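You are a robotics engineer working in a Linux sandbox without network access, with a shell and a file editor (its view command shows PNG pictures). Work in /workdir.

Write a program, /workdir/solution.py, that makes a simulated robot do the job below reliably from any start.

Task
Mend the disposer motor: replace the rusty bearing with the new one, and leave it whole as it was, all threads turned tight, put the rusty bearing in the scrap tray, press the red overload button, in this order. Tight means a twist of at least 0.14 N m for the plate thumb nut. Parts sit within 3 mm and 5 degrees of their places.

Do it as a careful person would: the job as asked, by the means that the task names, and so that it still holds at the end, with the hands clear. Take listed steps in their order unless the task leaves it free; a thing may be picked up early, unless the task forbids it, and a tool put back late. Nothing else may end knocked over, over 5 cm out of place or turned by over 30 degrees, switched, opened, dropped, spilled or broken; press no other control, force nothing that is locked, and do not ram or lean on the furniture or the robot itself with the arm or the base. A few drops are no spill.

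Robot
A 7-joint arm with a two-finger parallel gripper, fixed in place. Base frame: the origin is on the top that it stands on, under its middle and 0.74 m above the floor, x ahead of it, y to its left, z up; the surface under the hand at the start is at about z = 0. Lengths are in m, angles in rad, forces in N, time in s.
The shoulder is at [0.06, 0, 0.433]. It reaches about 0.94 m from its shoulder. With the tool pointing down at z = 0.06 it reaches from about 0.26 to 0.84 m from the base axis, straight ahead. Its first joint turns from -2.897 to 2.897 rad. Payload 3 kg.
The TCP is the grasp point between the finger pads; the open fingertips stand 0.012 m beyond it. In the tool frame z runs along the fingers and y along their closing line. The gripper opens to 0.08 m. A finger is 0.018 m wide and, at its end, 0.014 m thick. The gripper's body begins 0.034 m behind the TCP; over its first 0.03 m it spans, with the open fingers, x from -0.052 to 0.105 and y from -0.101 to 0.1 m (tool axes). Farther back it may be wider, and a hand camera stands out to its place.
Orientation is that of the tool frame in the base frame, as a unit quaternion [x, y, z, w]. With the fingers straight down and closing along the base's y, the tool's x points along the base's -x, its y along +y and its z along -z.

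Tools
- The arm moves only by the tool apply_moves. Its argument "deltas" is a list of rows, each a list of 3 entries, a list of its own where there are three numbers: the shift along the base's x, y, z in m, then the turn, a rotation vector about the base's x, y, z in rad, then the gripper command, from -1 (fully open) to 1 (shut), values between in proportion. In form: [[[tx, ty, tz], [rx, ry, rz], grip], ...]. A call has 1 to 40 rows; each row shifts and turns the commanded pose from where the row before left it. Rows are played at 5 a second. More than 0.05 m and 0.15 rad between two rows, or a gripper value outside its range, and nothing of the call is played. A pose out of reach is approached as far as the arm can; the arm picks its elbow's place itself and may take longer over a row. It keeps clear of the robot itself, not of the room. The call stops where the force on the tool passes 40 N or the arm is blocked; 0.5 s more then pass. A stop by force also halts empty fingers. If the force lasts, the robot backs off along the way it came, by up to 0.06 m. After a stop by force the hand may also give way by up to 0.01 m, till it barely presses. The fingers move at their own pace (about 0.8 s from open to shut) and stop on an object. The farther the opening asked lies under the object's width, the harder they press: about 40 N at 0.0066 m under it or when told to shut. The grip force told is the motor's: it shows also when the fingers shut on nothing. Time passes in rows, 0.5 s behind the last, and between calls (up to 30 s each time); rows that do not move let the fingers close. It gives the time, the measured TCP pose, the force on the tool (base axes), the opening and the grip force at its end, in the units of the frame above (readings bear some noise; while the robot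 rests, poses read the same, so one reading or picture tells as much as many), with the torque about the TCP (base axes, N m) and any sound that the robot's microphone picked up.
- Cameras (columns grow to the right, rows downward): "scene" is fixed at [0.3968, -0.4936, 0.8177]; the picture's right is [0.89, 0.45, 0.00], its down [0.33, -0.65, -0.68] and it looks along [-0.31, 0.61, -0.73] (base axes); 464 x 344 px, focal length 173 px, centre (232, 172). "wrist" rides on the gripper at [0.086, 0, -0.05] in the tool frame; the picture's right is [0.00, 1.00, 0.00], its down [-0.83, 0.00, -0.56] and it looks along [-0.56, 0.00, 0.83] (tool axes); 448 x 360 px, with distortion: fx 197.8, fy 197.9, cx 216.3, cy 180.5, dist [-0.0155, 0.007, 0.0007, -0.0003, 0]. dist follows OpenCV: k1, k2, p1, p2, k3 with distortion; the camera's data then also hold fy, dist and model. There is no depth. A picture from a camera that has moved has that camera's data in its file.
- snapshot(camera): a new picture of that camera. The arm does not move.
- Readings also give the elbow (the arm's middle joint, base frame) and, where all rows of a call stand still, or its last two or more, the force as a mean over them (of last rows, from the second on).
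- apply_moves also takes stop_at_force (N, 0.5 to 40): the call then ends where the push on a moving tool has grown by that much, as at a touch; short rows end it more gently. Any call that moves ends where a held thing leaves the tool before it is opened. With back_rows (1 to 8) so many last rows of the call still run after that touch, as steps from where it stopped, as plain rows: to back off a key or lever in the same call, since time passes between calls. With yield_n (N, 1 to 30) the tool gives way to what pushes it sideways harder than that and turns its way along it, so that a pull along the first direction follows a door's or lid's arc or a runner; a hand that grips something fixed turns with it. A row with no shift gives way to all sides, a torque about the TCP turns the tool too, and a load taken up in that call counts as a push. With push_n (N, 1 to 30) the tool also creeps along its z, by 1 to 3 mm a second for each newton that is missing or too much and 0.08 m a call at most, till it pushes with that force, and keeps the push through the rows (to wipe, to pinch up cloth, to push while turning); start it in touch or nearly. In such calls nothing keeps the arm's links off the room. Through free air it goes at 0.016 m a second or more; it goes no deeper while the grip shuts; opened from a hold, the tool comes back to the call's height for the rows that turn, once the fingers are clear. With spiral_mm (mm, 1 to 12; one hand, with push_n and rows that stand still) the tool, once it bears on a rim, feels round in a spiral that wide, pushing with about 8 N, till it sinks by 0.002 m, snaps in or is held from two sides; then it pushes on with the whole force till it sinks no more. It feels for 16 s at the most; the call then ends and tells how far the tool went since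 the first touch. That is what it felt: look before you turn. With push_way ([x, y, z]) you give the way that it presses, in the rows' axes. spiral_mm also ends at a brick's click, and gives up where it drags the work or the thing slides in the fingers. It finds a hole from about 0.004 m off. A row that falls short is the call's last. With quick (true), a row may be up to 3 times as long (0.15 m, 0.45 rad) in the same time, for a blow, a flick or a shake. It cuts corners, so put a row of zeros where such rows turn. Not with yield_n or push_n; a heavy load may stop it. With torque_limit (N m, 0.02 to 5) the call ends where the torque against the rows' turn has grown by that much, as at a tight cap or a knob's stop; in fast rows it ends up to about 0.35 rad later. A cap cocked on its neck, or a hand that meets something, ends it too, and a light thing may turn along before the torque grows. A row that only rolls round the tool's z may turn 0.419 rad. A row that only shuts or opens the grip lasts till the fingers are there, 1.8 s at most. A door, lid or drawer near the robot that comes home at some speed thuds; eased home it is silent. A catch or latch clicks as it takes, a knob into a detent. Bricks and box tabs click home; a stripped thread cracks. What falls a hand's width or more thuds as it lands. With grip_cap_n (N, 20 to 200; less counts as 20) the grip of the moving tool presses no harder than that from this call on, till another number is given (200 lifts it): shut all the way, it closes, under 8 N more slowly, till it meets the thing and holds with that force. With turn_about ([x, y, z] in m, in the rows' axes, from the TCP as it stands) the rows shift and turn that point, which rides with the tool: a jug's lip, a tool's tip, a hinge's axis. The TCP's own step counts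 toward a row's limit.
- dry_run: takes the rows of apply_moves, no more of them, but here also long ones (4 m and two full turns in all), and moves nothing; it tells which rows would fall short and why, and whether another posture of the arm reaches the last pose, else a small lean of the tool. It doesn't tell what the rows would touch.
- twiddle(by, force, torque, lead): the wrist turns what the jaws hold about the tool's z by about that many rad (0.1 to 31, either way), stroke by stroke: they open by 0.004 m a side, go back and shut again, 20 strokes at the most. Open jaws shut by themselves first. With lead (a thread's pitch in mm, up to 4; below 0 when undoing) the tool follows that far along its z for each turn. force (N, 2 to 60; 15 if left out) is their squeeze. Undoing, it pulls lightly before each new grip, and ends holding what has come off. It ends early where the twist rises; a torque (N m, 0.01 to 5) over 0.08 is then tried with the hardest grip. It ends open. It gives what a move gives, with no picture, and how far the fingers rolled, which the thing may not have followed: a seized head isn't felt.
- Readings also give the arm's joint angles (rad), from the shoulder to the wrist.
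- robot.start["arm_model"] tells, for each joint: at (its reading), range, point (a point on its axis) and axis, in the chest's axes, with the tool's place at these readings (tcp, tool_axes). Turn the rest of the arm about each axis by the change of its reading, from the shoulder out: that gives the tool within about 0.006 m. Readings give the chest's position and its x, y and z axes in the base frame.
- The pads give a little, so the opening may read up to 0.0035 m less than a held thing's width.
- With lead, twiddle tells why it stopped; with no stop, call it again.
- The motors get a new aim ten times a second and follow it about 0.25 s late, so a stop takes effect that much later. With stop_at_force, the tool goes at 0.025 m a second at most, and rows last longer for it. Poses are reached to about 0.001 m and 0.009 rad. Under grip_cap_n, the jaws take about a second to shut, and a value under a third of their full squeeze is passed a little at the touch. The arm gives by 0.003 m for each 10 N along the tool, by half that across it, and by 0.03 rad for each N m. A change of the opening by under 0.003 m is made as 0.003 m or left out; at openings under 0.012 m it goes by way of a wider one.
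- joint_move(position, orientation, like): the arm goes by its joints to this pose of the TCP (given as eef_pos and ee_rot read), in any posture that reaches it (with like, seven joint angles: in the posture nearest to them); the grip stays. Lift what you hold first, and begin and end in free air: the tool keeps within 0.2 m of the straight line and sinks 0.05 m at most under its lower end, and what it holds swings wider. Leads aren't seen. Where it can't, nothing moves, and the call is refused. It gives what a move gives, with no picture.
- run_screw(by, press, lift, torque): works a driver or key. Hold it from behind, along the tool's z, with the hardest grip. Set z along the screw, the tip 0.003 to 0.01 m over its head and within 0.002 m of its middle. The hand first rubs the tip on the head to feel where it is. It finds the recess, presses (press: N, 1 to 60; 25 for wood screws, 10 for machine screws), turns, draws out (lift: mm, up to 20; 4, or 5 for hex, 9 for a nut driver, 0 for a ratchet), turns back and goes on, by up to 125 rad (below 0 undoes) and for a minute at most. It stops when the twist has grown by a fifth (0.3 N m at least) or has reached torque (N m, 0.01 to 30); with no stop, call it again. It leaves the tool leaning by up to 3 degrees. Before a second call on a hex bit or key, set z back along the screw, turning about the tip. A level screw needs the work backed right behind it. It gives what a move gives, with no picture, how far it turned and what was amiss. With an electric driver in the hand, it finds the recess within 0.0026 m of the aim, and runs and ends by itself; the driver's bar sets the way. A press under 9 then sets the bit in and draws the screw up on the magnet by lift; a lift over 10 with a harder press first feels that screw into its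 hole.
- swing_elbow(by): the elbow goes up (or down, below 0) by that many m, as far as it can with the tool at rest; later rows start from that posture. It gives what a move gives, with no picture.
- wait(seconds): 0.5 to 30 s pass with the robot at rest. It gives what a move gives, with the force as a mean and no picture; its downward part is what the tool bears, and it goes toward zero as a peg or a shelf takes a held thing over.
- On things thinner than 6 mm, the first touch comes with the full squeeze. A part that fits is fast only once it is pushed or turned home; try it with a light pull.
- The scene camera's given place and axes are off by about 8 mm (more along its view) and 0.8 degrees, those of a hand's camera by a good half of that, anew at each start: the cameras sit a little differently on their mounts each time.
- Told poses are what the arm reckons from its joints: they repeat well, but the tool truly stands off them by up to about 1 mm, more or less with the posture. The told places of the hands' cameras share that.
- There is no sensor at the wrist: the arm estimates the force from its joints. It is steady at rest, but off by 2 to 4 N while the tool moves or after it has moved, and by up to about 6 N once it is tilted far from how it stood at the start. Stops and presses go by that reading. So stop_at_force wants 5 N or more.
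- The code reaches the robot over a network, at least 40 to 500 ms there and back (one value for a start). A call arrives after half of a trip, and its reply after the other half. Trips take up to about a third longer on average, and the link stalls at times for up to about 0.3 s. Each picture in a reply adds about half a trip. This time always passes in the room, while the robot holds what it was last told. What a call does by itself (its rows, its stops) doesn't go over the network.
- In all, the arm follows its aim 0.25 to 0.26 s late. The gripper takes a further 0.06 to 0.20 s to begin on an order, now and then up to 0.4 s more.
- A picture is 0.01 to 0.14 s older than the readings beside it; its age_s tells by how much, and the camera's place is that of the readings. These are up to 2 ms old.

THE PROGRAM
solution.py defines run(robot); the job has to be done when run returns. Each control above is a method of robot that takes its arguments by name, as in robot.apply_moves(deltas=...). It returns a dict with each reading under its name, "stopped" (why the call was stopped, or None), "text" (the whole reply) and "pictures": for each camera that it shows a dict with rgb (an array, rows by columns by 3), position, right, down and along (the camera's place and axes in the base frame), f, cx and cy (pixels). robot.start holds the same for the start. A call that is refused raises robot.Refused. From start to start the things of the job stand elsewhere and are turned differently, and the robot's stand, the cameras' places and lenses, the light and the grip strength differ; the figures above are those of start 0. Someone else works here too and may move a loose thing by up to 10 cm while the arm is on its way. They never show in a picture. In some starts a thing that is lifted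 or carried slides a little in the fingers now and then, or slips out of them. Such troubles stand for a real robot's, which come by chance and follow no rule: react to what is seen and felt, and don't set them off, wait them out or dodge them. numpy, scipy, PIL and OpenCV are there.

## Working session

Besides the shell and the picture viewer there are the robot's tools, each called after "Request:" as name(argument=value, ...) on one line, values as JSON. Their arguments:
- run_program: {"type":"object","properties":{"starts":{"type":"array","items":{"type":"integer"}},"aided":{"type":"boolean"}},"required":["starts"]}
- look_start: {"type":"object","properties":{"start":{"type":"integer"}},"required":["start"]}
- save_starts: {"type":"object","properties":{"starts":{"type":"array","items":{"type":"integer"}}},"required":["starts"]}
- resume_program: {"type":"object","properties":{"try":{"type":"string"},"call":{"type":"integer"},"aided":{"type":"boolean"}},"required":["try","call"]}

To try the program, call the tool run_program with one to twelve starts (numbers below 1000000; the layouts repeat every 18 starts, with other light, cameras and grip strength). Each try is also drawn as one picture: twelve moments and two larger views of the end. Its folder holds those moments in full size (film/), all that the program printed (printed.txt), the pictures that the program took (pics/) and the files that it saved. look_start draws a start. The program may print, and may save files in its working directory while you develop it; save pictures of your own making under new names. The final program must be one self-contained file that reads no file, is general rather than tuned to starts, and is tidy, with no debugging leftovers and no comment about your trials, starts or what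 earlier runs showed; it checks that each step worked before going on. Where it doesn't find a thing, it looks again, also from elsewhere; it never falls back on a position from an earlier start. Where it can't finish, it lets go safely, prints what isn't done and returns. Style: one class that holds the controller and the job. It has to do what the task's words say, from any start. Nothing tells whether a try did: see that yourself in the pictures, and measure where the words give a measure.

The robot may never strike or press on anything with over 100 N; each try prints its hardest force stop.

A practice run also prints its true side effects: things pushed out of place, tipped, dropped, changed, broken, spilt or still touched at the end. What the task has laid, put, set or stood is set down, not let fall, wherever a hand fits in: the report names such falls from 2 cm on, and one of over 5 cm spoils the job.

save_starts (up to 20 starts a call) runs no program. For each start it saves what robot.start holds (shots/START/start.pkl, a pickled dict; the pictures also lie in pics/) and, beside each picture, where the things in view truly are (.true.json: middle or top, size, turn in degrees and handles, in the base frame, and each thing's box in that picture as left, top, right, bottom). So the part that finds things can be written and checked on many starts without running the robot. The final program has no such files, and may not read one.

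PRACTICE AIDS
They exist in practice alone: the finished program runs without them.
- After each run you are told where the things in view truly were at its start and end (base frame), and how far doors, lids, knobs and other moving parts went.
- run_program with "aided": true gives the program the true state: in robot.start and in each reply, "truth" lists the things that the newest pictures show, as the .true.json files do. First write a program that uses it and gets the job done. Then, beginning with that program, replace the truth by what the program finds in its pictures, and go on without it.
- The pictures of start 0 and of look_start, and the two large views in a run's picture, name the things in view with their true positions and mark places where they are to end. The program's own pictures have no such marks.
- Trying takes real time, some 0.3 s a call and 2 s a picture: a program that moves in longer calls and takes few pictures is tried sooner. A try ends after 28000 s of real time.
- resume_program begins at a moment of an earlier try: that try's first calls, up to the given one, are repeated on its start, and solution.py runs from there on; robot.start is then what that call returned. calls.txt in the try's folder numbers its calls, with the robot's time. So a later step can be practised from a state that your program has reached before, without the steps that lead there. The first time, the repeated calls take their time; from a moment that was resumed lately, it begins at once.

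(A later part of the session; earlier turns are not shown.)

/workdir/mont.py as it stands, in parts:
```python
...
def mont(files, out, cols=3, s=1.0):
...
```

```bash
cd /workdir && cat src/50_job.py
```

```text
    # ------------------------------------------------------------------ the job

    def seat_yaw(self, seat):
        """The hand's yaw at a seat: square to the plate's boss, or with the fingers clear of the posts."""
        if seat == "plate":
            turns = np.array([self.aim[3] - self.held_pose()[3]] if self.held else [0, np.pi])
        elif "stud" in seat:
            turns = np.array([np.pi * (seat == "near stud"), np.pi / 2, -np.pi / 2])
        else:
            turns = np.arctan2(BUTTON[1], BUTTON[0]) + np.array([0, np.pi])
        return self.easy_yaw(self.seat(seat), self.motor[3] + turns)

    def go_over(self, seat):
        """Goes over a seat and measures the motor's place from there; returns the view."""
        for _ in range(3):
            self.travel([*self.seat(seat)[:2], TRANSIT, self.seat_yaw(seat), 0])
            view = self.look()
            if self.held == "plate" or self.check_motor(view):
                return view
        raise RuntimeError("the motor's place could not be measured")

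    def seated(self, seat, name):
        """Whether the part is seen on its seat, level and at the right height."""
        view = self.go_over(seat)
        pose = np.r_[self.seat(seat), self.motor[3], 0, 0]
        fitted, _, share = self.fit([view], PARTS[name], pose, [0.0005, 0.0005, 0.002, 0.03 * (seat == "plate"), 0, 0])
        return share > (0.25 if name == "collar" else 0.42) and np.linalg.norm(fitted[:3] - pose[:3]) < 0.002

    def doubt(self, seat):
        """After a failed grip at a seat: takes the part for lost unless it is seen there."""
        name = self.fitted[seat]
        self.jaws(PARTS[name]["width"] + SPARE_GAP)
        self.rise()
        if not self.seated(seat, name):
            del self.fitted[seat]
            self.note_lying(name, np.r_[self.seat(seat), 0, 0, 0], lost=True)
        raise RuntimeError(f"the {name} was not gripped on its seat")

    def stroke(self, seat, direction, height):
        """Winds the open hand back, grips the nut at this height and turns it; returns the turn."""
        start, end = STROKE[::direction]
        self.jaws(NUT["width"] + 0.008)
        self.roll(start)
        self.go(self.at_height(height))
        self.jaws(0)
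        if not self.gripping(self.fitted[seat]):
            self.doubt(seat)
        if direction > 0:
            self.go(self.at_height(height - THREAD_PITCH))
        return self.roll(end)

    def unscrew(self, seat):
        """Turns the nut between the fingers until a light pull lifts it; ends holding it."""
        bottom, risen = self.aim[2], 0.0
        while risen < 2 * THREAD_RUN:
            risen += self.stroke(seat, -1, bottom + min(risen, THREAD_RUN)) / (2 * np.pi) * THREAD_PITCH
            if risen > THREAD_RUN + THREAD_PITCH and not self.touch(self.aim[2] + 0.008, 8, 0.001):
                return
        raise RuntimeError("a thumb nut did not come off")

    def tighten(self, seat):
        """Runs the nut between the fingers down, until it is twice found to bear the tightening twist."""
        bottom = self.seat(seat)[2] + NUT["grasp"]
        left, proofs = THREAD_RUN, 0
        while left > -THREAD_RUN:
            left -= self.stroke(seat, 1, bottom + max(left, THREAD_PITCH)) / (2 * np.pi) * THREAD_PITCH
            if left < 0:
                self.jaws(NUT["width"] + 0.008)
                self.roll(np.mean(STROKE) - 0.7)
                self.state = self.robot.twiddle(by=1.4, force=25, torque=TIGHT_TORQUE)
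                proofs += "torque asked" in (self.state["stopped"] or "")
                place, self.gap = self.aim[:3], self.state["finger_gap"]
                self.follow_arm()
                self.go(np.r_[place, self.aim[3], 0])
                if proofs == 2:
                    return
        raise RuntimeError("a thumb nut did not get tight")

    def take_off(self, seat):
        """Takes the part off a seat and lays it aside."""
        if seat in self.fitted:
            name = self.fitted[seat]
            self.jaws(PARTS[name]["width"] + SPARE_GAP)
            self.go_over(seat)
            pose = np.r_[self.seat(seat), self.motor[3], 0, 0]
            stance = self.grasping(name, pose, self.seat_yaw(seat))
            self.go(np.r_[stance[:2], POST_TOP + FINGERTIP + 0.01, stance[3:]])
            self.settle()
            if self.touch(stance[2], 8) and self.tcp[2] > stance[2] + 0.003:
                self.doubt(seat)
            self.settle()
            if "stud" in seat:
                self.unscrew(seat)
                pose[:3] = self.tcp - (0, 0, PARTS[name]["grasp"])
            self.jaws(0)
            if not self.gripping(name):
                self.doubt(seat)
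            self.note_hold(name, pose)
            del self.fitted[seat]
            if not self.glide(self.at_height(POST_TOP + FINGERTIP + 0.012), step=0.005, stop_at_force=20):
                self.fitted[seat] = name
                self.jaws(PARTS[name]["width"] + SPARE_GAP)
                raise RuntimeError(f"the {name} sticks")
            self.go(self.at_height(TRANSIT))
        if self.held:
            self.lay_aside()

    def thread_on(self, seat):
        """Lowers the held part over its post; where it catches, tries a little aside and then feels round."""
        run, force = (THREAD_RUN, 6) if "stud" in seat else (0.0, 10)
        bottom, over = self.seat(seat)[2], self.aim
        for k, spiral in enumerate((0, 0, 0, 0, 0, 2, 4, 4), 1):
            self.touch(self.aim[2] - self.held_pose()[2] + bottom - 0.005, force)
            if self.held_pose()[2] > POST_TOP - 0.003 and not spiral:
                aside = 0.0005 * np.sqrt(k) * self.heading(2.4 * k)
                self.go(self.at_height(over[2]), over + np.r_[aside, 0, 0, 0])
            elif self.held_pose()[2] > bottom + run + 0.003:
                self.play(self.still(3), push_n=force, spiral_mm=max(spiral, 2))
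                self.follow_arm()
            if self.held_pose()[2] < bottom + run + 0.003:
                return
        raise RuntimeError(f"the {self.held} did not go down onto its seat")

    def put_on(self, seat, name):
        """Fetches a part and seats it; a nut is also turned tight."""
        if seat in self.fitted:
            self.take_off(seat)
        if self.held:
            self.lay_aside()
        if seat == "collar" and "bearing" not in self.fitted:
            self.put_on("bearing", "new bearing")
        if name == "plate":
            self.go_over(seat)
        self.pick(name)
        if abs(self.carrying(self.tcp, 0)[4]) > 0.1:
            self.lay_aside()
            self.pick(name)
        self.check_hold(self.go_over(seat))
        self.go(self.carrying(np.r_[self.seat(seat)[:2], POST_TOP + 0.008], self.seat_yaw(seat)))
        view = self.look()
        if name != "plate" and not self.check_motor(view):
            raise RuntimeError("the motor has moved")
        self.check_hold(view)
        self.go(self.carrying(np.r_[self.seat(seat)[:2], POST_TOP + 0.005], self.seat_yaw(seat)))
        self.settle(0.0002)
        self.thread_on(seat)
        self.fitted[seat] = name
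        if "stud" in seat:
            self.tighten(seat)
        self.jaws(PARTS[name]["width"] + SPARE_GAP)
        self.go(self.at_height(TRANSIT))
        if not self.seated(seat, name):
            raise RuntimeError(f"the {name} is not seen on its seat")

    def go_over_tray(self):
        """Goes over the scrap tray, looking round for it if it is gone; returns its middle."""
        outward = self.heading(self.polar(self.motor)[1])
        last = self.trays["red"]["middle"] if "red" in self.trays else self.motor[:2] + 0.24 * outward
        sideways = 0.12 * outward[::-1] * (1, -1)
        for place, height in ((last, TRANSIT), (last, 0.33), (last + sideways, 0.33), (last - sideways, 0.33)):
            radius, angle = self.polar(place)
            self.travel([*SHOULDER + min(radius, 0.7) * self.heading(angle), height, angle, 0])
            if self.find_tray([self.look()], "red", place, 0.3):
                return self.trays["red"]["middle"]
        raise RuntimeError("the scrap tray was not found")

    def scrap(self):
        """Sets the rusty bearing down in the scrap tray."""
        if not self.held:
            self.pick("rusty bearing")
        middle = self.go_over_tray()
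        outward = self.heading(self.polar(middle)[1])
        self.set_down([np.r_[middle + shift * outward, TRAY_FLOOR] for shift in (0, -0.02, 0.02)])
        if np.linalg.norm(self.lying[-1]["pose"][:2] - self.go_over_tray()) > 0.04:
            raise RuntimeError("the rusty bearing is not in the scrap tray")

    def press_button(self):
        """Presses the overload button home with the end of one finger, until it clicks."""
        self.go_over("plate")
        self.jaws(0)
        button = self.placed(self.motor, BUTTON)
        place = button[:2] + FINGER_THICKNESS / 2 * self.heading(self.aim[3] + np.pi / 2)
        self.go(np.r_[place, button[2] + FINGERTIP + 0.004, self.aim[3:]])
        self.settle()
        self.touch(button[2] + FINGERTIP - BUTTON_TRAVEL - 0.002, 15, 0.001)
        clicked = "click" in self.state["text"]
        self.go(self.at_height(button[2] + FINGERTIP + 0.006), step=0.003)
        self.go(self.at_height(TRANSIT))
        if not clicked:
            raise RuntimeError("the button did not click")

    def steps(self):
        yield "find the motor and the trays", self.survey
        for seat in ("near stud", "far stud", "plate", "collar", "bearing"):
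            yield f"take off the {self.fitted[seat]}", lambda seat=seat: self.take_off(seat)
        for seat, name in (("bearing", "new bearing"), ("collar", "collar"), ("plate", "plate"),
                           ("near stud", "near nut"), ("far stud", "far nut")):
            yield f"fit the {name}", lambda seat=seat, name=name: self.put_on(seat, name)
        yield "put the rusty bearing in the scrap tray", self.scrap
        yield "press the overload button", self.press_button

    def attempt(self, step):
        """Does a step, starting it over after a mishap; returns the last trouble if it never works."""
        trouble = None
        for _ in range(8):
            try:
                self.recover()
                step()
                return None
            except (RuntimeError, self.robot.Refused) as error:
                trouble = error
        return trouble

    def withdraw(self):
        """Lays down whatever is still held and takes the hand away."""
        if self.held:
            self.lay_aside()
        self.jaws(0.08)
        self.go(self.at_height(0.33))

    def mend(self):
        steps = list(self.steps())
        for done, (_, step) in enumerate(steps):
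            trouble = self.attempt(step)
            if trouble:
                print(f"Stopped because {trouble}. Not done:", "; ".join(label for label, _ in steps[done:]))
                break
        else:
            print("The motor is mended, the rusty bearing is scrapped and the button is pressed.")
        self.lying = [item for item in self.lying if not item["lost"]]
        self.attempt(self.withdraw)


def run(robot):
    MotorMender(robot).mend()
```

View /workdir/runs/041_start104/film.png

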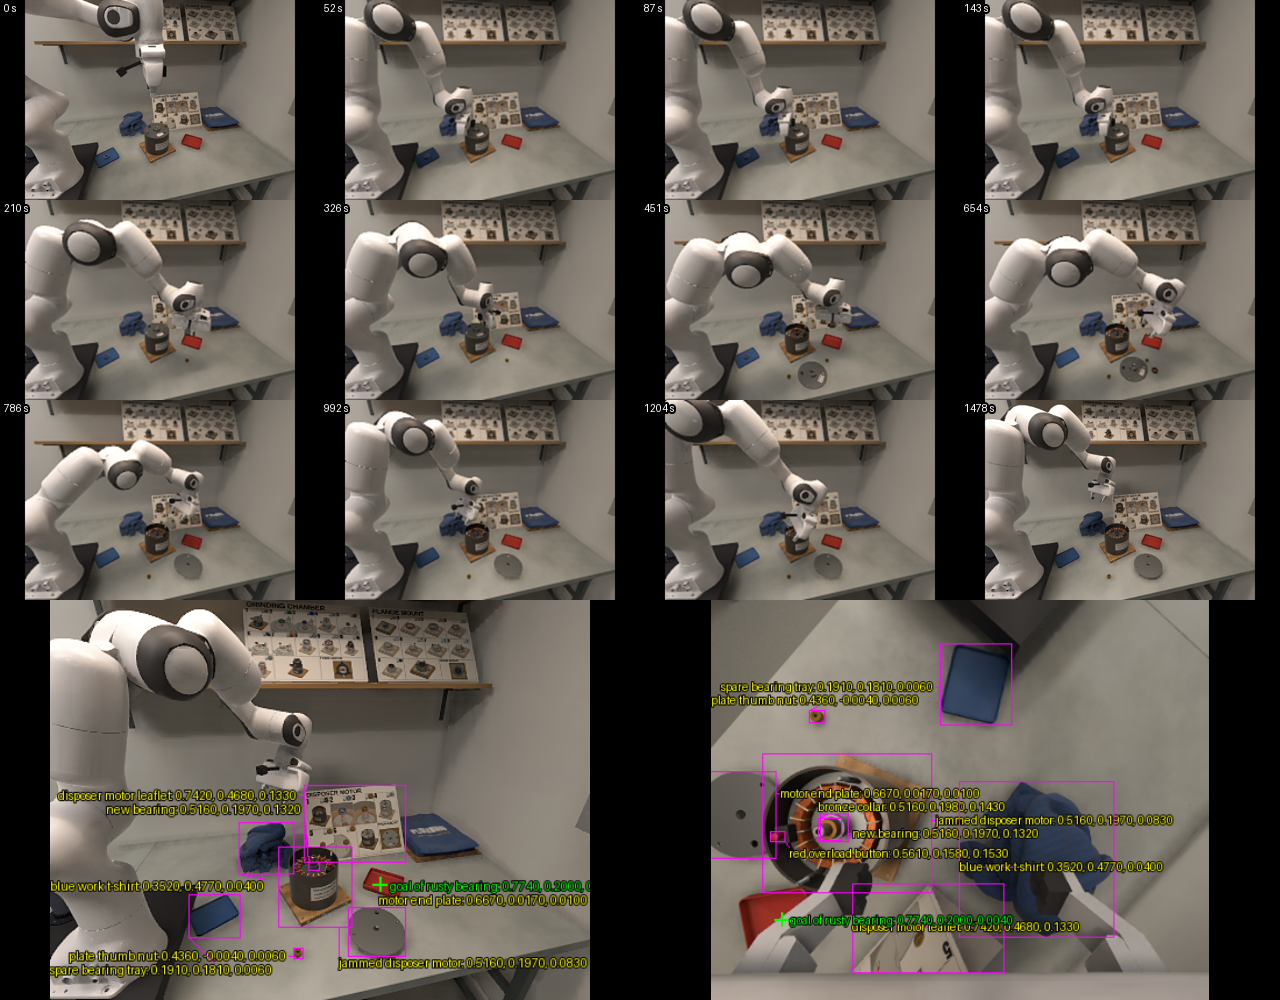

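View /workdir/runs/041_start111/film.png

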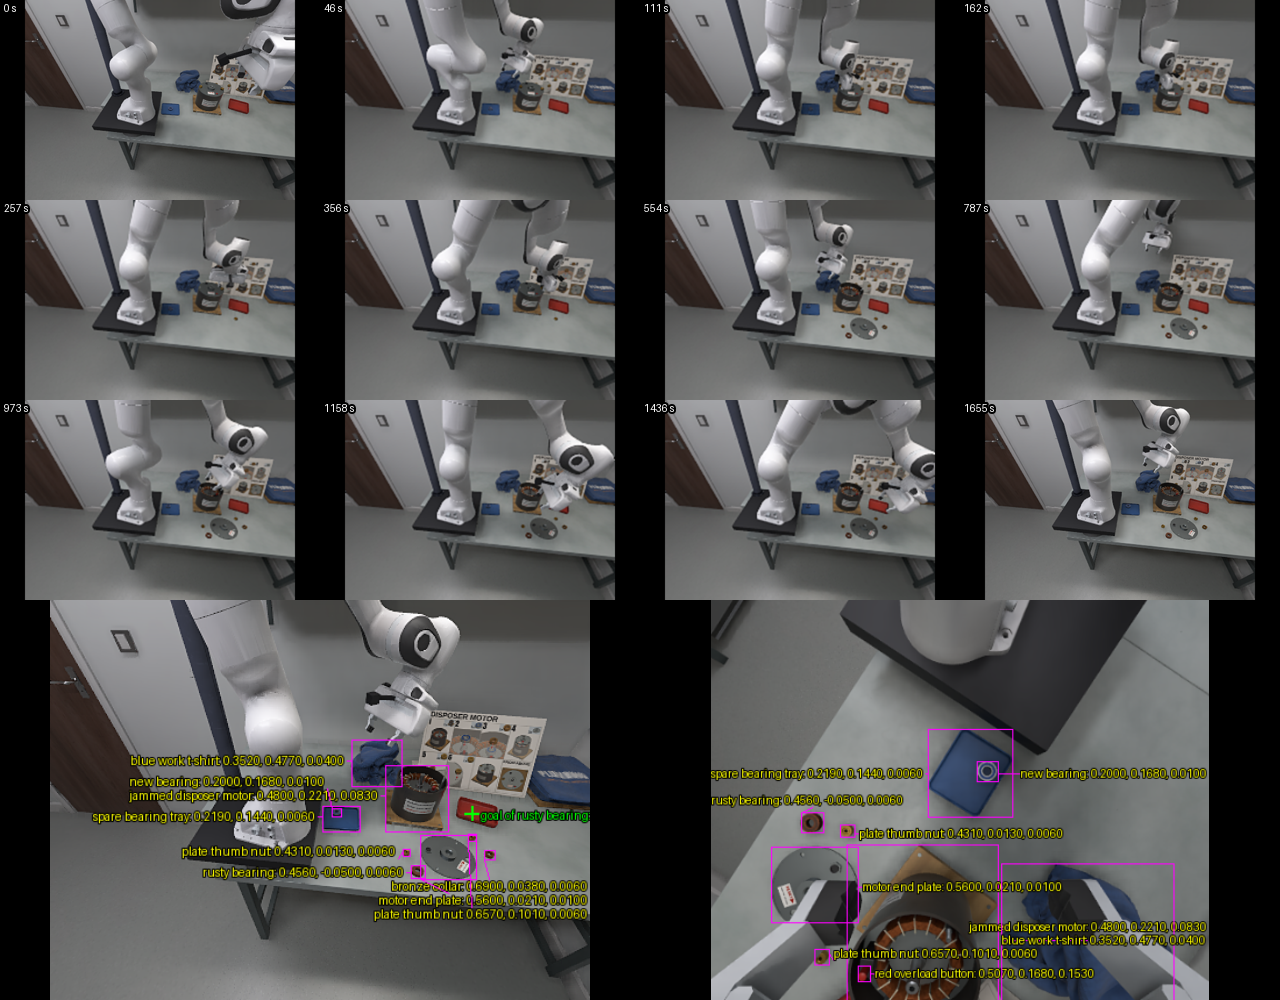

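```bash
cd /workdir && cat build.sh; ls; ls runs/041_start104/pics | head -8; ls runs/041_start104/pics | tail -4; cat runs/041_start104/pics/$(ls runs/041_start104/pics | grep json | tail -1); head -5 runs/041_start104/calls.txt; cat ed.py ev.sh; cat dev*.py 2>/dev/null | head -120
```

```text
#!/bin/bash
# build.sh [dev|final] [extra file]
cd /workdir
if [ "$1" = final ]; then cat src/*.py > solution.py; else cat src/*.py tracer.py $2 > solution.py; fi
python3 -m py_compile solution.py && wc -l solution.py
__pycache__
benches.pkl
build.sh
cal.pkl
dev.py
e1.py
e10.py
e2.py
e3.py
e4.py
e5.py
e6.py
e7.py
e8.py
e9.py
ed.py
ev.sh
geo.py
lg.sh
lib_x.py
mont.py
p1.py
p10.py
p11.py
p12.py
p13.py
p14.py
p2.py
p3.py
p4.py
p5.py
p6.py
p7.py
p8.py
p9.py
pics
rec.pkl
runs
shots
show.py
sl.sh
solution.py
src
src_v20
src_v24
src_v26
src_v28
src_v33
src_v36
start0
t1.py
t10.py
t11.py
t12.py
t13.py
t14.py
t15.py
t16.py
t17.py
t18.py
t19.py
t2.py
t20.py
t21.py
t22.py
t23.py
t24.py
t25.py
t26.py
t27.py
t28.py
t29.py
t3.py
t30.py
t31.py
t32.py
t33.py
t34.py
t35.py
t36.py
t37.py
t38.py
t39.py
t4.py
t40.py
t41.py
t42.py
t43.py
t44.py
t45.py
t46.py
t47.py
t48.py
t5.py
t6.py
t7.py
t8.py
t9.py
things.pkl
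tracer.py
truth18.json
v
v.png
x1.py
000_scene.json
000_scene.png
000_wrist.json
000_wrist.png
003_wrist.json
003_wrist.png
006_wrist.json
006_wrist.png
656_wrist.json
656_wrist.png
658_wrist.json
658_wrist.png
{"position": [0.3766, 0.2854, 0.3779], "right": [-0.6668, 0.7453, -0.0015], "down": [0.745, 0.6665, 0.0275], "along": [0.0214, 0.0173, -0.9997], "f": 197.8, "cx": 216.3, "cy": 180.5, "fy": 197.9, "dist": [-0.0155, 0.007, 0.0007, -0.0003, 0], "model": "radial", "age_s": 0.035}1 2.1 s apply_moves
2 4.5 s apply_moves
3 4.9 s snapshot
4 7.0 s apply_moves
5 7.4 s snapshot
def sub(f,*pairs):
    s=open(f).read()
    for a,b in pairs:
        assert s.count(a)==1,(f,a,s.count(a))
        s=s.replace(a,b)
    open(f,'w').write(s)
def method(f,name,new):
    """replace a whole method (up to the next def/decorator/section line at class level)"""
    import re
    s=open(f).read()
    m=re.search(r'(    @\w+\n)?    def %s\('%name,s); assert m,(f,name)
    n=re.search(r'\n(    def |    @|    # ---|def )',s[m.end():])
    end=m.end()+n.start()+1 if n else len(s)
    s=s[:m.start()]+(new.strip('\n')+'\n\n' if new.strip() else '')+('\n' if n and n.group(1)=='def ' else '')+s[end:]
    open(f,'w').write(s)
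#!/bin/bash
# ev.sh run : the recovery events
grep -E "R drop|< locate|< agreed|> rescue|!! (take_off|put_on|rescue|search|scrap|press|survey|lay_flat)|> lay_flat|> doubt|Traceback|Error:|passed its limit" /workdir/runs/$1/log.txt | grep -v "slipped out" | grep -v "agreed_sighting (0," | sed -E -e 's/^ *//' -e 's/> rescue.*/RESC/' -e 's/.*passed its limit at ([0-9]+).*/FORCE\1/' -e 's/< agreed_sighting \(([0-9.]{1,4}).*/A\1/' -e 's/< locate \(([0-9.]{4})[0-9]*,\[([-0-9.]+) ([-0-9.]+) ([-0-9.]{5})[0-9]*\],\[[-0-9.]+ [-0-9.]+ ([0-9.]{4})[0-9]*\]\)/L\1,z\4,a\5/' -e 's/RuntimeError//' -e 's/> lay_flat/LAY/' -e 's/R drop/\n  drop/' | tr '\n' ' ' | sed 's/   drop/\n drop/g' | cut -c1-${2:-400}; echo
import numpy as np, cv2, pickle, glob, time
from scipy.spatial.transform import Rotation
from mont import mont
np.set_printoptions(suppress=True,linewidth=200)
def source(): return ''.join(open(f).read() for f in sorted(glob.glob('/workdir/src/*.py')))
NS={}
exec(compile(source(),'sol','exec'),NS)
globals().update({k:v for k,v in NS.items() if k.isupper()})
class Fake:
    def __init__(s,st): s.start=st
def make(st=None):
    return NS['MotorMender'](Fake(st or pickle.load(open('/workdir/shots/0/start.pkl','rb'))))
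def draw(M,view,rgb,shape,pose,S=3,held=False,box=None,mount=None):
    im=cv2.resize(rgb[:,:,::-1],None,fx=S,fy=S,interpolation=cv2.INTER_CUBIC)
    _,px,_=M.edges(view,shape,pose,mount,held=held)
    for p in px: cv2.circle(im,tuple(np.round((p+.5)*S-.5).astype(int)),1,(0,255,0),-1)
    if box is not None:
        c=px.mean(0) if len(px) else np.array([216,180]); a=np.clip((c-box/2).astype(int),0,[448-box,360-box])*S; im=im[a[1]:a[1]+box*S,a[0]:a[0]+box*S]
    return im
```

```bash
cd /workdir && cat mont.py tracer.py; python3 - <<'E'
import json,glob,os
for f in sorted(glob.glob('runs/041_start104/pics/*_wrist.json')):
    d=json.load(open(f)); print(os.path.basename(f)[:3],d['position'],end=' | ')
E
```

```text
import sys, cv2, numpy as np
def mont(files, out, cols=3, s=1.0):
    ims=[cv2.imread(f) if isinstance(f,str) else f for f in files]
    ims=[cv2.resize(i,None,fx=s,fy=s,interpolation=cv2.INTER_CUBIC) for i in ims]
    h=max(i.shape[0] for i in ims); w=max(i.shape[1] for i in ims)
    rows=(len(ims)+cols-1)//cols
    M=np.zeros((rows*h,cols*w,3),np.uint8)
    for k,i in enumerate(ims):
        M[(k//cols)*h:(k//cols)*h+i.shape[0],(k%cols)*w:(k%cols)*w+i.shape[1]]=i
    cv2.imwrite(out,M)
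if __name__=='__main__':
    mont(sys.argv[4:],sys.argv[1],int(sys.argv[2]),float(sys.argv[3]))


# ---- development tracer
import pickle as _pk, traceback as _tb
_LOG = open("log.txt", "w"); _LOOKS = []; _DEPTH = [0]; _N = [0]; _TRUTH = [None]
def _fmt(v):
        if "lab" in v: return "view%d" % v.get("n", -1)
        if "circles" in v: return "shape"
        return "{" + ",".join(f"{k}:{_fmt(x)}" for k, x in v.items()) + "}"
    if isinstance(v, np.ndarray): return "[" + " ".join("%.4f" % x for x in v.ravel()[:9]) + "]"
    if isinstance(v, (list, tuple)): return "(" + ",".join(_fmt(x) for x in v[:6]) + ")"
    if isinstance(v, (float, np.floating)): return "%.4g" % v
    return str(v)[:160]
def _say(*a): print(" " * _DEPTH[0] + " ".join(map(str, a)), file=_LOG, flush=True)
class _Robot:
    def __init__(s, r, m): s._r = r; s._m = m; s.start = r.start; s.Refused = r.Refused
    def __getattr__(s, name):
        def call(**k):
            r = getattr(s._r, name)(**k); _N[0] += 1
            if name == "snapshot":
                M = s._m[0]
                _LOOKS.append(dict(n=_N[0], state={a: b for a, b in M.state.items() if a not in ("pictures", "truth")}, mount=M.mount.copy(), motor=None if M.motor is None else M.motor.copy(), held=M.held, hold=M.hold, fitted=dict(M.fitted), lying=[dict(i, misses=list(i["misses"])) for i in M.lying], truth=r.get("truth")))
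                tr = [(t["name"][-14:], t.get("centre"), t.get("yaw")) + ((t["tilt"],) if t.get("tilt") else ()) for t in r.get("truth") or [] if not any(w in t["name"] for w in ("leaflet", "shirt"))]
                _say(f"#{_N[0]} snap", *tr)
            elif name == "dry_run":
                _say(f"#{_N[0]} dry", r["text"][:110].replace("\n", " "))
            else:
                opt = {a: b for a, b in k.items() if a != "deltas"}
                txt = [l for l in r["text"].split("\n") if l.strip() and not l.startswith(("chest", "elbow", "joint", "clock", "eef_pos", "ee_rot", "force:", "torque:", "finger_gap", "gripper_force", "mean force", "stops so"))]
                _say(f"#{_N[0]} {name[:5]} t={r['clock']:.0f} n={len(k.get('deltas', []))} {opt or ''} p={_fmt(np.array(r['eef_pos']))} f={np.round(r['force'], 1).tolist()} tz={r['torque'][2]:.2f} gap={r['finger_gap']} j={np.round(r['joint angles'], 1).tolist()}".replace(", ", ","), *txt)
            return r
        return call
def _wrap(name, both):
    f = getattr(MotorMender, name)
    def g(self, *a, **k):
        if both: _say(">", name, *[_fmt(x) for x in a if not hasattr(x, "__next__")])
        _DEPTH[0] += both
        try: r = f(self, *a, **k)
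        except Exception as e:
            _say("!!", name, repr(e)); raise
        finally: _DEPTH[0] -= both
        if name == "look": r["n"] = _N[0]
        elif name == "fit":
            if _DEPTH[0] < 50: _say("fit", _fmt(a[0]), "d=", np.round((r[0] - a[2]) * 1000, 1).tolist(), "%.2f" % r[2])
        elif name == "check_hold": _say("< check_hold", r, np.round(self.hold[0] * 1000, 1), np.round(self.hold[1][:2, 2], 3))
        elif r is not None: _say("<", name, _fmt(r))
        return r
    setattr(MotorMender, name, g)
_sight = MotorMender.sightings
def _quiet(self, *a, **k):
    _DEPTH[0] += 50
    try: r = _sight(self, *a, **k)
    finally: _DEPTH[0] -= 50
    _say("sightings", _fmt(a[0]), _fmt(r)); return r
MotorMender.sightings = _quiet
for _n in "survey calibrate take_off put_on close_on set_down search thread_on scrap press_button seated unscrew take_up rescue lay_flat doubt tighten".split():
    if hasattr(MotorMender, _n): _wrap(_n, 1)
for _n in "look fit check_hold go_down locate agreed_sighting".split(): _wrap(_n, 0)
def run(robot):
    box = []
    M = MotorMender(_Robot(robot, box)); box.append(M)
    try: (globals().get("experiment") or MotorMender.mend)(M)
    except Exception as e:
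        _say(_tb.format_exc()); print("EXC", repr(e)[:150])
    _say("mount", _fmt(M.mount))
    _pk.dump(_LOOKS, open("looks.pkl", "wb"))
000 [0.3697, -0.0474, 0.562] | 003 [0.4814, 0.1808, 0.4598] | 006 [0.5879, 0.2263, 0.4594] | 008 [0.2943, 0.1008, 0.4594] | 011 [0.4505, 0.3087, 0.3009] | 013 [0.4468, 0.1466, 0.2811] | 016 [0.4857, 0.115, 0.2657] | 018 [0.5583, 0.1733, 0.2814] | 021 [0.6194, 0.1782, 0.3011] | 025 [0.4799, 0.0925, 0.2657] | 122 [0.6291, -0.0202, 0.1055] | 130 [0.6076, 0.1373, 0.266] | 222 [0.3827, -0.0712, 0.1061] | 229 [0.4341, 0.1706, 0.2659] | 241 [0.5094, -0.0781, 0.1104] | 249 [0.5807, 0.1409, 0.2661] | 263 [0.6765, 0.04, 0.1045] | 270 [0.5797, 0.1397, 0.2667] | 285 [0.6332, -0.0818, 0.1047] | 306 [0.1461, 0.1604, 0.1744] | 308 [0.1478, 0.1591, 0.1341] | 315 [0.1491, 0.1583, 0.1105] | 322 [0.4243, -0.0901, 0.1447] | 332 [0.3939, -0.1142, 0.13] | 334 [0.3934, -0.1148, 0.0894] | 341 [0.3926, -0.1153, 0.0655] | 344 [0.5797, 0.1405, 0.266] | 346 [0.5804, 0.141, 0.2393] | 355 [0.5805, 0.1407, 0.2663] | 362 [0.6771, 0.0406, 0.1304] | 364 [0.6778, 0.04, 0.0898] | 371 [0.6759, 0.0393, 0.0647] | 374 [0.5802, 0.1395, 0.2656] | 376 [0.5807, 0.1392, 0.2395] | 386 [0.5809, 0.1402, 0.2657] | 388 [0.4334, 0.1691, 0.2657] | 394 [0.5091, -0.0785, 0.1685] | 398 [0.5174, 0.0421, 0.3399] | 401 [0.6032, 0.032, 0.3398] | 403 [0.5512, -0.0376, 0.3397] | 405 [0.4328, 0.1686, 0.2659] | 411 [0.5791, -0.0648, 0.1685] | 419 [0.6502, -0.029, 0.1692] | 421 [0.6492, -0.0292, 0.0933] | 428 [0.6502, -0.0288, 0.0686] | 434 [0.4746, 0.2271, 0.3048] | 436 [0.5612, 0.2162, 0.3046] | 438 [0.5097, 0.1471, 0.3046] | 441 [0.5444, 0.0493, 0.3397] | 443 [0.6294, 0.0393, 0.3393] | 445 [0.5784, -0.0296, 0.3397] | 447 [0.3561, 0.0782, 0.3393] | 449 [0.4425, 0.0685, 0.3394] | 451 [0.3908, 0.0005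, 0.3391] | 454 [0.605, 0.18, 0.3393] | 456 [0.6135, 0.152, 0.34] | 458 [0.6247, 0.106, 0.3392] | 464 [0.4747, 0.2271, 0.3049] | 466 [0.5606, 0.2174, 0.3048] | 468 [0.5088, 0.1482, 0.3046] | 471 [0.5734, 0.2578, 0.3796] | 473 [0.5885, 0.2251, 0.3795] | 475 [0.6021, 0.1888, 0.3792] | 477 [0.4798, 0.3928, 0.3798] | 479 [0.5163, 0.3504, 0.3793] | 481 [0.5295, 0.3311, 0.3792] | 484 [0.6233, 0.1099, 0.3396] | 486 [0.6268, 0.0872, 0.3396] | 488 [0.6333, 0.0297, 0.3396] | 490 [0.3256, 0.3457, 0.3796] | 492 [0.4115, 0.3345, 0.3794] | 494 [0.3595, 0.2654, 0.3789] | 496 [0.4474, 0.0389, 0.339] | 499 [0.5325, 0.0293, 0.3392] | 501 [0.4813, -0.0397, 0.339] | 503 [0.2978, 0.1572, 0.3391] | 505 [0.3843, 0.1476, 0.3392] | 507 [0.332, 0.0779, 0.3389] | 509 [0.5528, 0.2726, 0.3791] | 511 [0.5827, 0.2366, 0.3795] | 513 [0.5876, 0.1931, 0.3795] | 516 [0.3846, 0.2101, 0.3047] | 518 [0.4706, 0.2002, 0.3041] | 520 [0.419, 0.1307, 0.3044] | 526 [0.4745, 0.2279, 0.3044] | 528 [0.5603, 0.2171, 0.3038] | 530 [0.5085, 0.1483, 0.3045] | 532 [0.5614, 0.2782, 0.3789] | 534 [0.5798, 0.2434, 0.3794] | 536 [0.5939, 0.2103, 0.3792] | 539 [0.4657, 0.4074, 0.3795] | 541 [0.5064, 0.3619, 0.3794] | 543 [0.5101, 0.3391, 0.3796] | 545 [0.6197, 0.1274, 0.3401] | 547 [0.6246, 0.1032, 0.3399] | 549 [0.6318, 0.0481, 0.339] | 551 [0.3109, 0.3259, 0.3787] | 553 [0.3979, 0.3146, 0.3791] | 555 [0.3455, 0.2466, 0.3788] | 558 [0.4727, 0.0385, 0.3384] | 560 [0.5589, 0.0288, 0.3387] | 562 [0.507, -0.0412, 0.3389] | 566 [0.4758, 0.2272, 0.3044] | 568 [0.5611, 0.2177, 0.3034] | 570 [0.5088, 0.1496, 0.3039] | 572 [0.2906, 0.1805, 0.3383] | 574 [0.3768, 0.1704, 0.3389] | 576 [0.3255, 0.101, 0.3385] | 579 [0.4235, 0.044, 0.3386] | 581 [0.5096, 0.0344, 0.3388] | 583 [0.4575, -0.0342, 0.3386] | 585 [0.3415, 0.3638, 0.378] | 587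 [0.4275, 0.354, 0.3788] | 589 [0.3758, 0.285, 0.3784] | 593 [0.4739, 0.228, 0.3036] | 595 [0.56, 0.2182, 0.3035] | 597 [0.5083, 0.1487, 0.3033] | 600 [0.2986, 0.1551, 0.3387] | 602 [0.3848, 0.1449, 0.3381] | 604 [0.3327, 0.0763, 0.3384] | 606 [0.323, 0.3436, 0.378] | 608 [0.4094, 0.3338, 0.3786] | 610 [0.3575, 0.264, 0.3778] | 612 [0.45, 0.04, 0.3381] | 614 [0.5356, 0.0295, 0.3383] | 616 [0.4833, -0.0403, 0.3387] | 618 [0.6219, 0.1124, 0.3382] | 620 [0.6259, 0.0904, 0.3382] | 623 [0.6316, 0.0319, 0.3386] | 629 [0.4737, 0.2283, 0.3034] | 631 [0.56, 0.2178, 0.3033] | 633 [0.5076, 0.1488, 0.3035] | 635 [0.581, 0.2392, 0.3784] | 637 [0.5949, 0.2067, 0.378] | 639 [0.6081, 0.1689, 0.3783] | 641 [0.4907, 0.3801, 0.3779] | 643 [0.5247, 0.3376, 0.3779] | 645 [0.5387, 0.3172, 0.3786] | 648 [0.606, 0.0912, 0.3384] | 650 [0.6283, 0.0736, 0.3388] | 652 [0.6332, 0.0116, 0.3385] | 654 [0.3423, 0.3645, 0.3789] | 656 [0.4282, 0.3543, 0.3782] | 658 [0.3766, 0.2854, 0.3779] | 
```

```bash
cd /workdir && python3 - <<'E'
import cv2
from mont import mont
ims=[]
for n in (241,394,398,401,405,411,419,421,428,434,441,443):
    i=cv2.imread(f'runs/041_start104/pics/{n:03d}_wrist.png'); cv2.putText(i,str(n),(5,20),0,0.7,(0,255,255),2); ims.append(i)
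mont(ims,'v.png',4,0.8)
E
sed -n 325,395p runs/041_start104/calls.txt | tr '\n' ';'
```

```text
325 613.3 s apply_moves;326 617.1 s apply_moves;327 617.5 s snapshot;328 619.1 s apply_moves;329 619.5 s snapshot;330 620.9 s apply_moves;331 622.2 s apply_moves;332 623.4 s apply_moves;333 624.7 s apply_moves;334 628.2 s apply_moves;335 629.9 s apply_moves;336 631.3 s apply_moves;337 632.6 s apply_moves;338 632.9 s snapshot;339 637.2 s apply_moves;340 637.5 s snapshot;341 639.4 s apply_moves;342 639.8 s dry_run;343 642.0 s apply_moves;344 642.4 s dry_run;345 644.2 s apply_moves;346 644.6 s snapshot;347 647.1 s apply_moves;348 649.0 s apply_moves;349 651.6 s apply_moves;350 652.0 s snapshot;351 653.8 s apply_moves;352 654.1 s snapshot;353 656.0 s apply_moves;354 656.3 s snapshot;355 674.3 s apply_moves;356 674.7 s snapshot;357 676.7 s apply_moves;358 677.1 s dry_run;359 679.9 s apply_moves;360 680.3 s dry_run;361 682.1 s apply_moves;362 682.5 s snapshot;363 685.0 s apply_moves;364 686.5 s apply_moves;365 686.8 s dry_run;366 689.3 s apply_moves;367 689.6 s dry_run;368 691.5 s apply_moves;369 691.9 s snapshot;370 693.6 s apply_moves;371 693.9 s snapshot;372 695.4 s apply_moves;373 697.9 s apply_moves;374 699.1 s apply_moves;375 700.4 s apply_moves;376 701.6 s apply_moves;377 704.2 s apply_moves;378 704.6 s snapshot;379 708.8 s apply_moves;380 710.8 s apply_moves;381 712.4 s apply_moves;382 714.5 s apply_moves;383 718.3 s apply_moves;384 718.7 s snapshot;385 720.5 s apply_moves;386 720.9 s snapshot;387 722.9 s apply_moves;388 723.2 s snapshot;389 739.8 s apply_moves;390 740.2 s snapshot;391 742.0 s apply_moves;392 742.4 s snapshot;393 744.2 s apply_moves;394 744.6 s snapshot;395 762.5 s apply_moves;
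```

View /workdir/v.png

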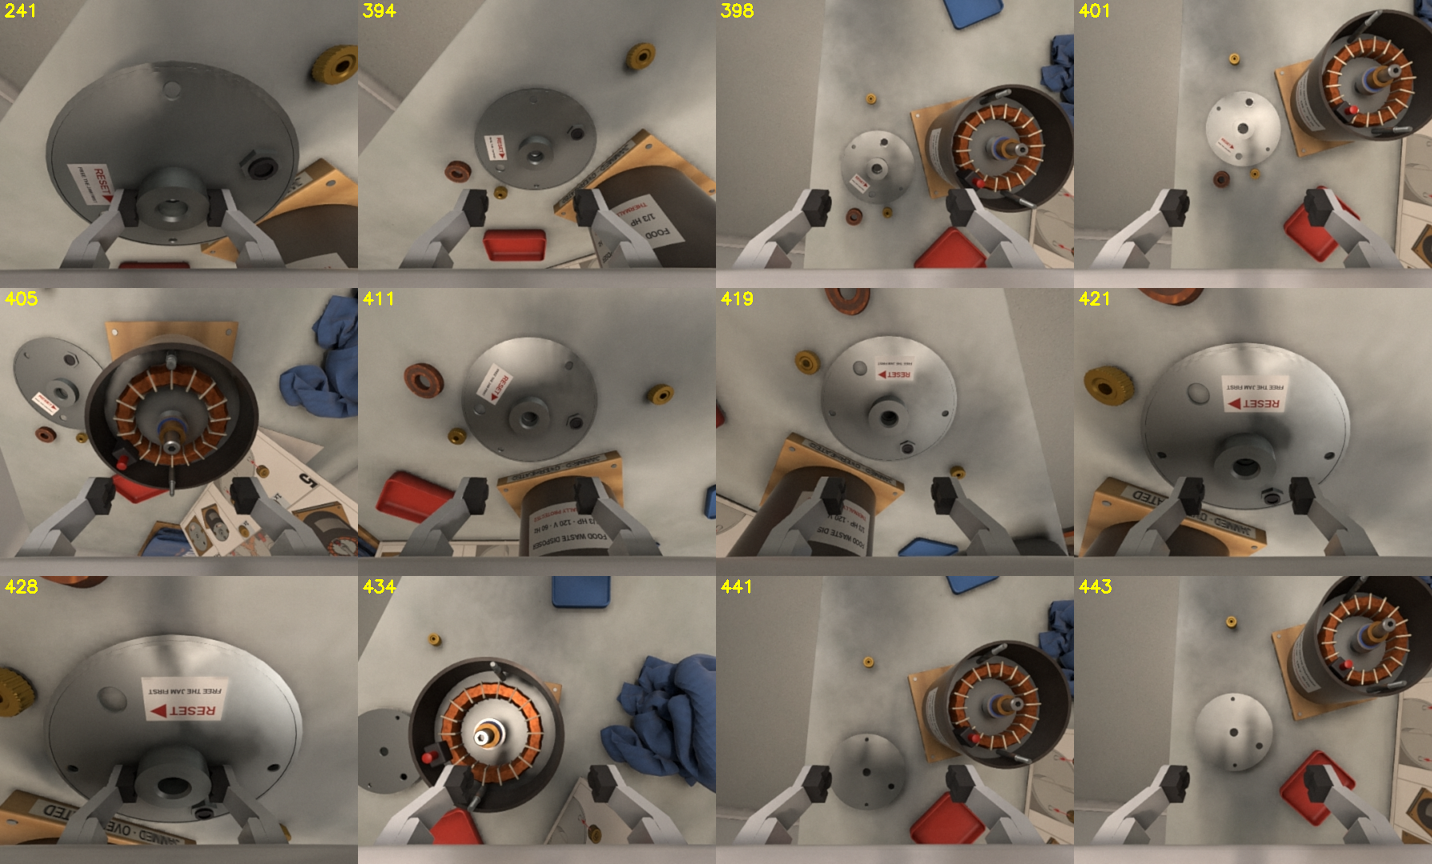

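```bash
cd /workdir && python3 - <<'E'
import json,glob,os
for s in (111,103):
  print(s)
  for f in sorted(glob.glob(f'runs/041_start{s}/pics/*_wrist.json'))[:60]:
    d=json.load(open(f)); print(os.path.basename(f)[:3],[round(x,2) for x in d['position']],end=' | ')
  print()
E
python3 - <<'E'
import itertools
for s in (111,103):
    L=[l.split() for l in open(f'/workdir/runs/041_start{s}/calls.txt')]
    L=L[255:420] if s==111 else L[265:]
    print(s,' '.join((lambda g:f"{g[0][0]}:{k[:3]}x{len(g)}")(list(g)) for k,g in itertools.groupby(L,key=lambda l:l[3])))
E
```

```text
111
000 [0.36, -0.14, 0.49] | 003 [0.44, 0.2, 0.46] | 006 [0.57, 0.27, 0.46] | 008 [0.29, 0.12, 0.46] | 011 [0.41, 0.33, 0.3] | 013 [0.42, 0.16, 0.28] | 016 [0.46, 0.14, 0.27] | 018 [0.52, 0.2, 0.28] | 021 [0.58, 0.21, 0.3] | 025 [0.26, 0.16, 0.38] | 027 [0.31, 0.13, 0.38] | 029 [0.31, 0.07, 0.38] | 032 [0.27, 0.16, 0.38] | 034 [0.36, 0.15, 0.38] | 036 [0.31, 0.08, 0.38] | 039 [0.43, 0.06, 0.38] | 041 [0.52, 0.05, 0.38] | 043 [0.47, -0.02, 0.38] | 046 [0.28, 0.35, 0.38] | 048 [0.37, 0.34, 0.38] | 050 [0.32, 0.27, 0.38] | 058 [0.41, 0.14, 0.27] | 150 [0.61, 0.03, 0.11] | 157 [0.54, 0.13, 0.27] | 244 [0.38, -0.05, 0.1] | 252 [0.4, 0.23, 0.27] | 268 [0.51, -0.05, 0.11] | 275 [0.52, 0.14, 0.27] | 286 [0.64, -0.03, 0.11] | 293 [0.52, 0.14, 0.27] | 307 [0.39, -0.11, 0.11] | 322 [0.17, 0.1, 0.17] | 324 [0.17, 0.1, 0.13] | 328 [0.2, 0.21, 0.38] | 330 [0.26, 0.16, 0.38] | 332 [0.28, 0.13, 0.38] | 335 [0.26, 0.19, 0.34] | 337 [0.34, 0.19, 0.34] | 339 [0.3, 0.12, 0.34] | 363 [0.17, 0.23, 0.38] | 365 [0.24, 0.19, 0.38] | 367 [0.25, 0.17, 0.38] | 369 [0.25, 0.21, 0.34] | 372 [0.34, 0.21, 0.34] | 374 [0.29, 0.13, 0.34] | 376 [0.38, 0.07, 0.34] | 378 [0.46, 0.06, 0.34] | 380 [0.42, -0.01, 0.34] | 382 [0.31, 0.39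, 0.38] | 384 [0.4, 0.39, 0.38] | 386 [0.36, 0.31, 0.38] | 389 [0.44, 0.25, 0.3] | 391 [0.53, 0.24, 0.31] | 393 [0.48, 0.17, 0.3] | 395 [0.56, 0.1, 0.34] | 397 [0.63, 0.1, 0.34] | 399 [0.6, 0.03, 0.34] | 401 [0.47, 0.4, 0.38] | 404 [0.51, 0.36, 0.38] | 406 [0.53, 0.34, 0.38] | 
103
000 [0.21, 0.39, 0.54] | 003 [0.37, 0.13, 0.46] | 006 [0.53, 0.2, 0.46] | 008 [0.29, 0.1, 0.46] | 011 [0.34, 0.26, 0.3] | 013 [0.34, 0.1, 0.28] | 016 [0.37, 0.07, 0.27] | 018 [0.45, 0.12, 0.28] | 021 [0.51, 0.13, 0.3] | 025 [0.34, 0.06, 0.27] | 112 [0.42, -0.12, 0.11] | 120 [0.48, 0.06, 0.27] | 204 [0.34, -0.12, 0.11] | 212 [0.32, 0.14, 0.27] | 223 [0.54, -0.06, 0.11] | 230 [0.45, 0.07, 0.27] | 245 [0.64, 0.01, 0.11] | 253 [0.45, 0.07, 0.27] | 270 [0.67, -0.05, 0.11] | 281 [0.29, 0.19, 0.11] | 283 [0.29, 0.19, 0.07] | 288 [0.29, 0.19, 0.05] | 315 [0.29, 0.2, 0.08] | 341 [0.29, 0.2, 0.08] | 368 [0.29, 0.2, 0.08] | 395 [0.29, 0.2, 0.08] | 421 [0.29, 0.2, 0.08] | 448 [0.29, 0.2, 0.08] | 474 [0.29, 0.2, 0.08] | 501 [0.29, 0.2, 0.08] | 528 [0.29, 0.2, 0.08] | 554 [0.29, 0.2, 0.08] | 581 [0.29, 0.2, 0.08] | 607 [0.29, 0.2, 0.08] | 634 [0.29, 0.2, 0.08] | 660 [0.29, 0.2, 0.08] | 687 [0.29, 0.2, 0.08] | 713 [0.29, 0.2, 0.08] | 
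111 256:appx7 263:dryx1 264:appx1 265:dryx1 266:appx1 267:snax1 268:appx5 273:dryx1 274:appx1 275:swix1 276:appx1 277:joix1 278:appx1 279:dryx1 280:appx1 281:snax1 282:appx1 283:snax1 284:appx3 287:snax1 288:appx1 289:snax1 290:appx1 291:snax1 292:appx1 293:snax1 294:appx1 295:snax1 296:appx1 297:snax1 298:appx1 299:dryx20 319:appx2 321:snax1 322:appx1 323:snax1 324:appx1 325:snax1 326:appx1 327:snax1 328:appx1 329:snax1 330:appx1 331:snax1 332:appx1 333:snax1 334:appx1 335:snax1 336:appx1 337:snax1 338:appx1 339:snax1 340:appx1 341:snax1 342:appx1 343:snax1 344:appx1 345:snax1 346:appx1 347:snax1 348:appx1 349:snax1 350:appx1 351:snax1 352:appx1 353:snax1 354:appx1 355:snax1 356:appx1 357:snax1 358:appx1 359:snax1 360:appx1 361:snax1 362:appx1 363:snax1 364:appx1 365:snax1 366:appx1 367:snax1 368:appx1 369:snax1 370:appx1 371:snax1 372:appx1 373:snax1 374:appx1 375:snax1 376:appx1 377:snax1 378:appx1 379:snax1 380:appx1 381:dryx11 392:appx1 393:dryx1 394:appx12 406:snax1 407:appx1 408:snax1 409:appx1 410:snax1 411:appx1 412:snax1 413:appx1 414:snax1 415:appx1 416:snax1 417:appx1 418:snax1 419:appx1 420:snax1
103 266:appx2 268:dryx1 269:appx1 270:snax1 271:appx2 273:swix1 274:appx2 276:dryx11 287:appx1 288:swix1 289:appx3 292:dryx1 293:appx1 294:snax1 295:appx2 297:swix1 298:appx2 300:dryx11 311:appx1 312:swix1 313:appx3 316:dryx1 317:appx1 318:snax1 319:appx2 321:swix1 322:appx2 324:dryx11 335:appx1 336:swix1 337:appx3 340:dryx1 341:appx1 342:snax1 343:appx2 345:swix1 346:appx2 348:dryx11 359:appx1 360:swix1 361:appx3 364:dryx1 365:appx1 366:snax1 367:appx2 369:swix1 370:appx2 372:dryx11 383:appx1 384:swix1 385:appx3 388:dryx1 389:appx1 390:snax1 391:appx2 393:swix1 394:appx2 396:dryx11 407:appx1 408:swix1 409:appx3 412:dryx1 413:appx1 414:snax1 415:appx2 417:swix1 418:appx2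 420:dryx11 431:appx1 432:swix1 433:appx3 436:dryx1 437:appx1 438:snax1 439:appx2 441:swix1 442:appx2 444:dryx11 455:appx1 456:swix1 457:appx3 460:dryx1 461:appx1 462:snax1 463:appx2 465:swix1 466:appx2 468:dryx11 479:appx1 480:swix1 481:appx3 484:dryx1 485:appx1 486:snax1 487:appx2 489:swix1 490:appx2 492:dryx11 503:appx1 504:swix1 505:appx3 508:dryx1 509:appx1 510:snax1 511:appx2 513:swix1 514:appx2 516:dryx11 527:appx1 528:swix1 529:appx3 532:dryx1 533:appx1 534:snax1 535:appx2 537:swix1 538:appx2 540:dryx11 551:appx1 552:swix1 553:appx3 556:dryx1 557:appx1 558:snax1 559:appx2 561:swix1 562:appx2 564:dryx11 575:appx1 576:swix1 577:appx3 580:dryx1 581:appx1 582:snax1 583:appx2 585:swix1 586:appx2 588:dryx11 599:appx1 600:swix1 601:appx3 604:dryx1 605:appx1 606:snax1 607:appx2 609:swix1 610:appx2 612:dryx11 623:appx1 624:swix1 625:appx3 628:dryx1 629:appx1 630:snax1 631:appx1
```

```bash
cd /workdir && python3 - <<'E'
import cv2
from mont import mont
ims=[]
for s,n in ((111,8),(111,25),(111,322),(111,324),(111,328),(111,335),(103,8),(103,281),(103,283),(103,288),(103,315),(103,341)):
    i=cv2.imread(f'runs/041_start{s}/pics/{n:03d}_wrist.png'); cv2.putText(i,f'{s}:{n}',(5,20),0,0.7,(0,255,255),2); ims.append(i)
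mont(ims,'v.png',4,0.8)
E
```

```text
(no output)
```

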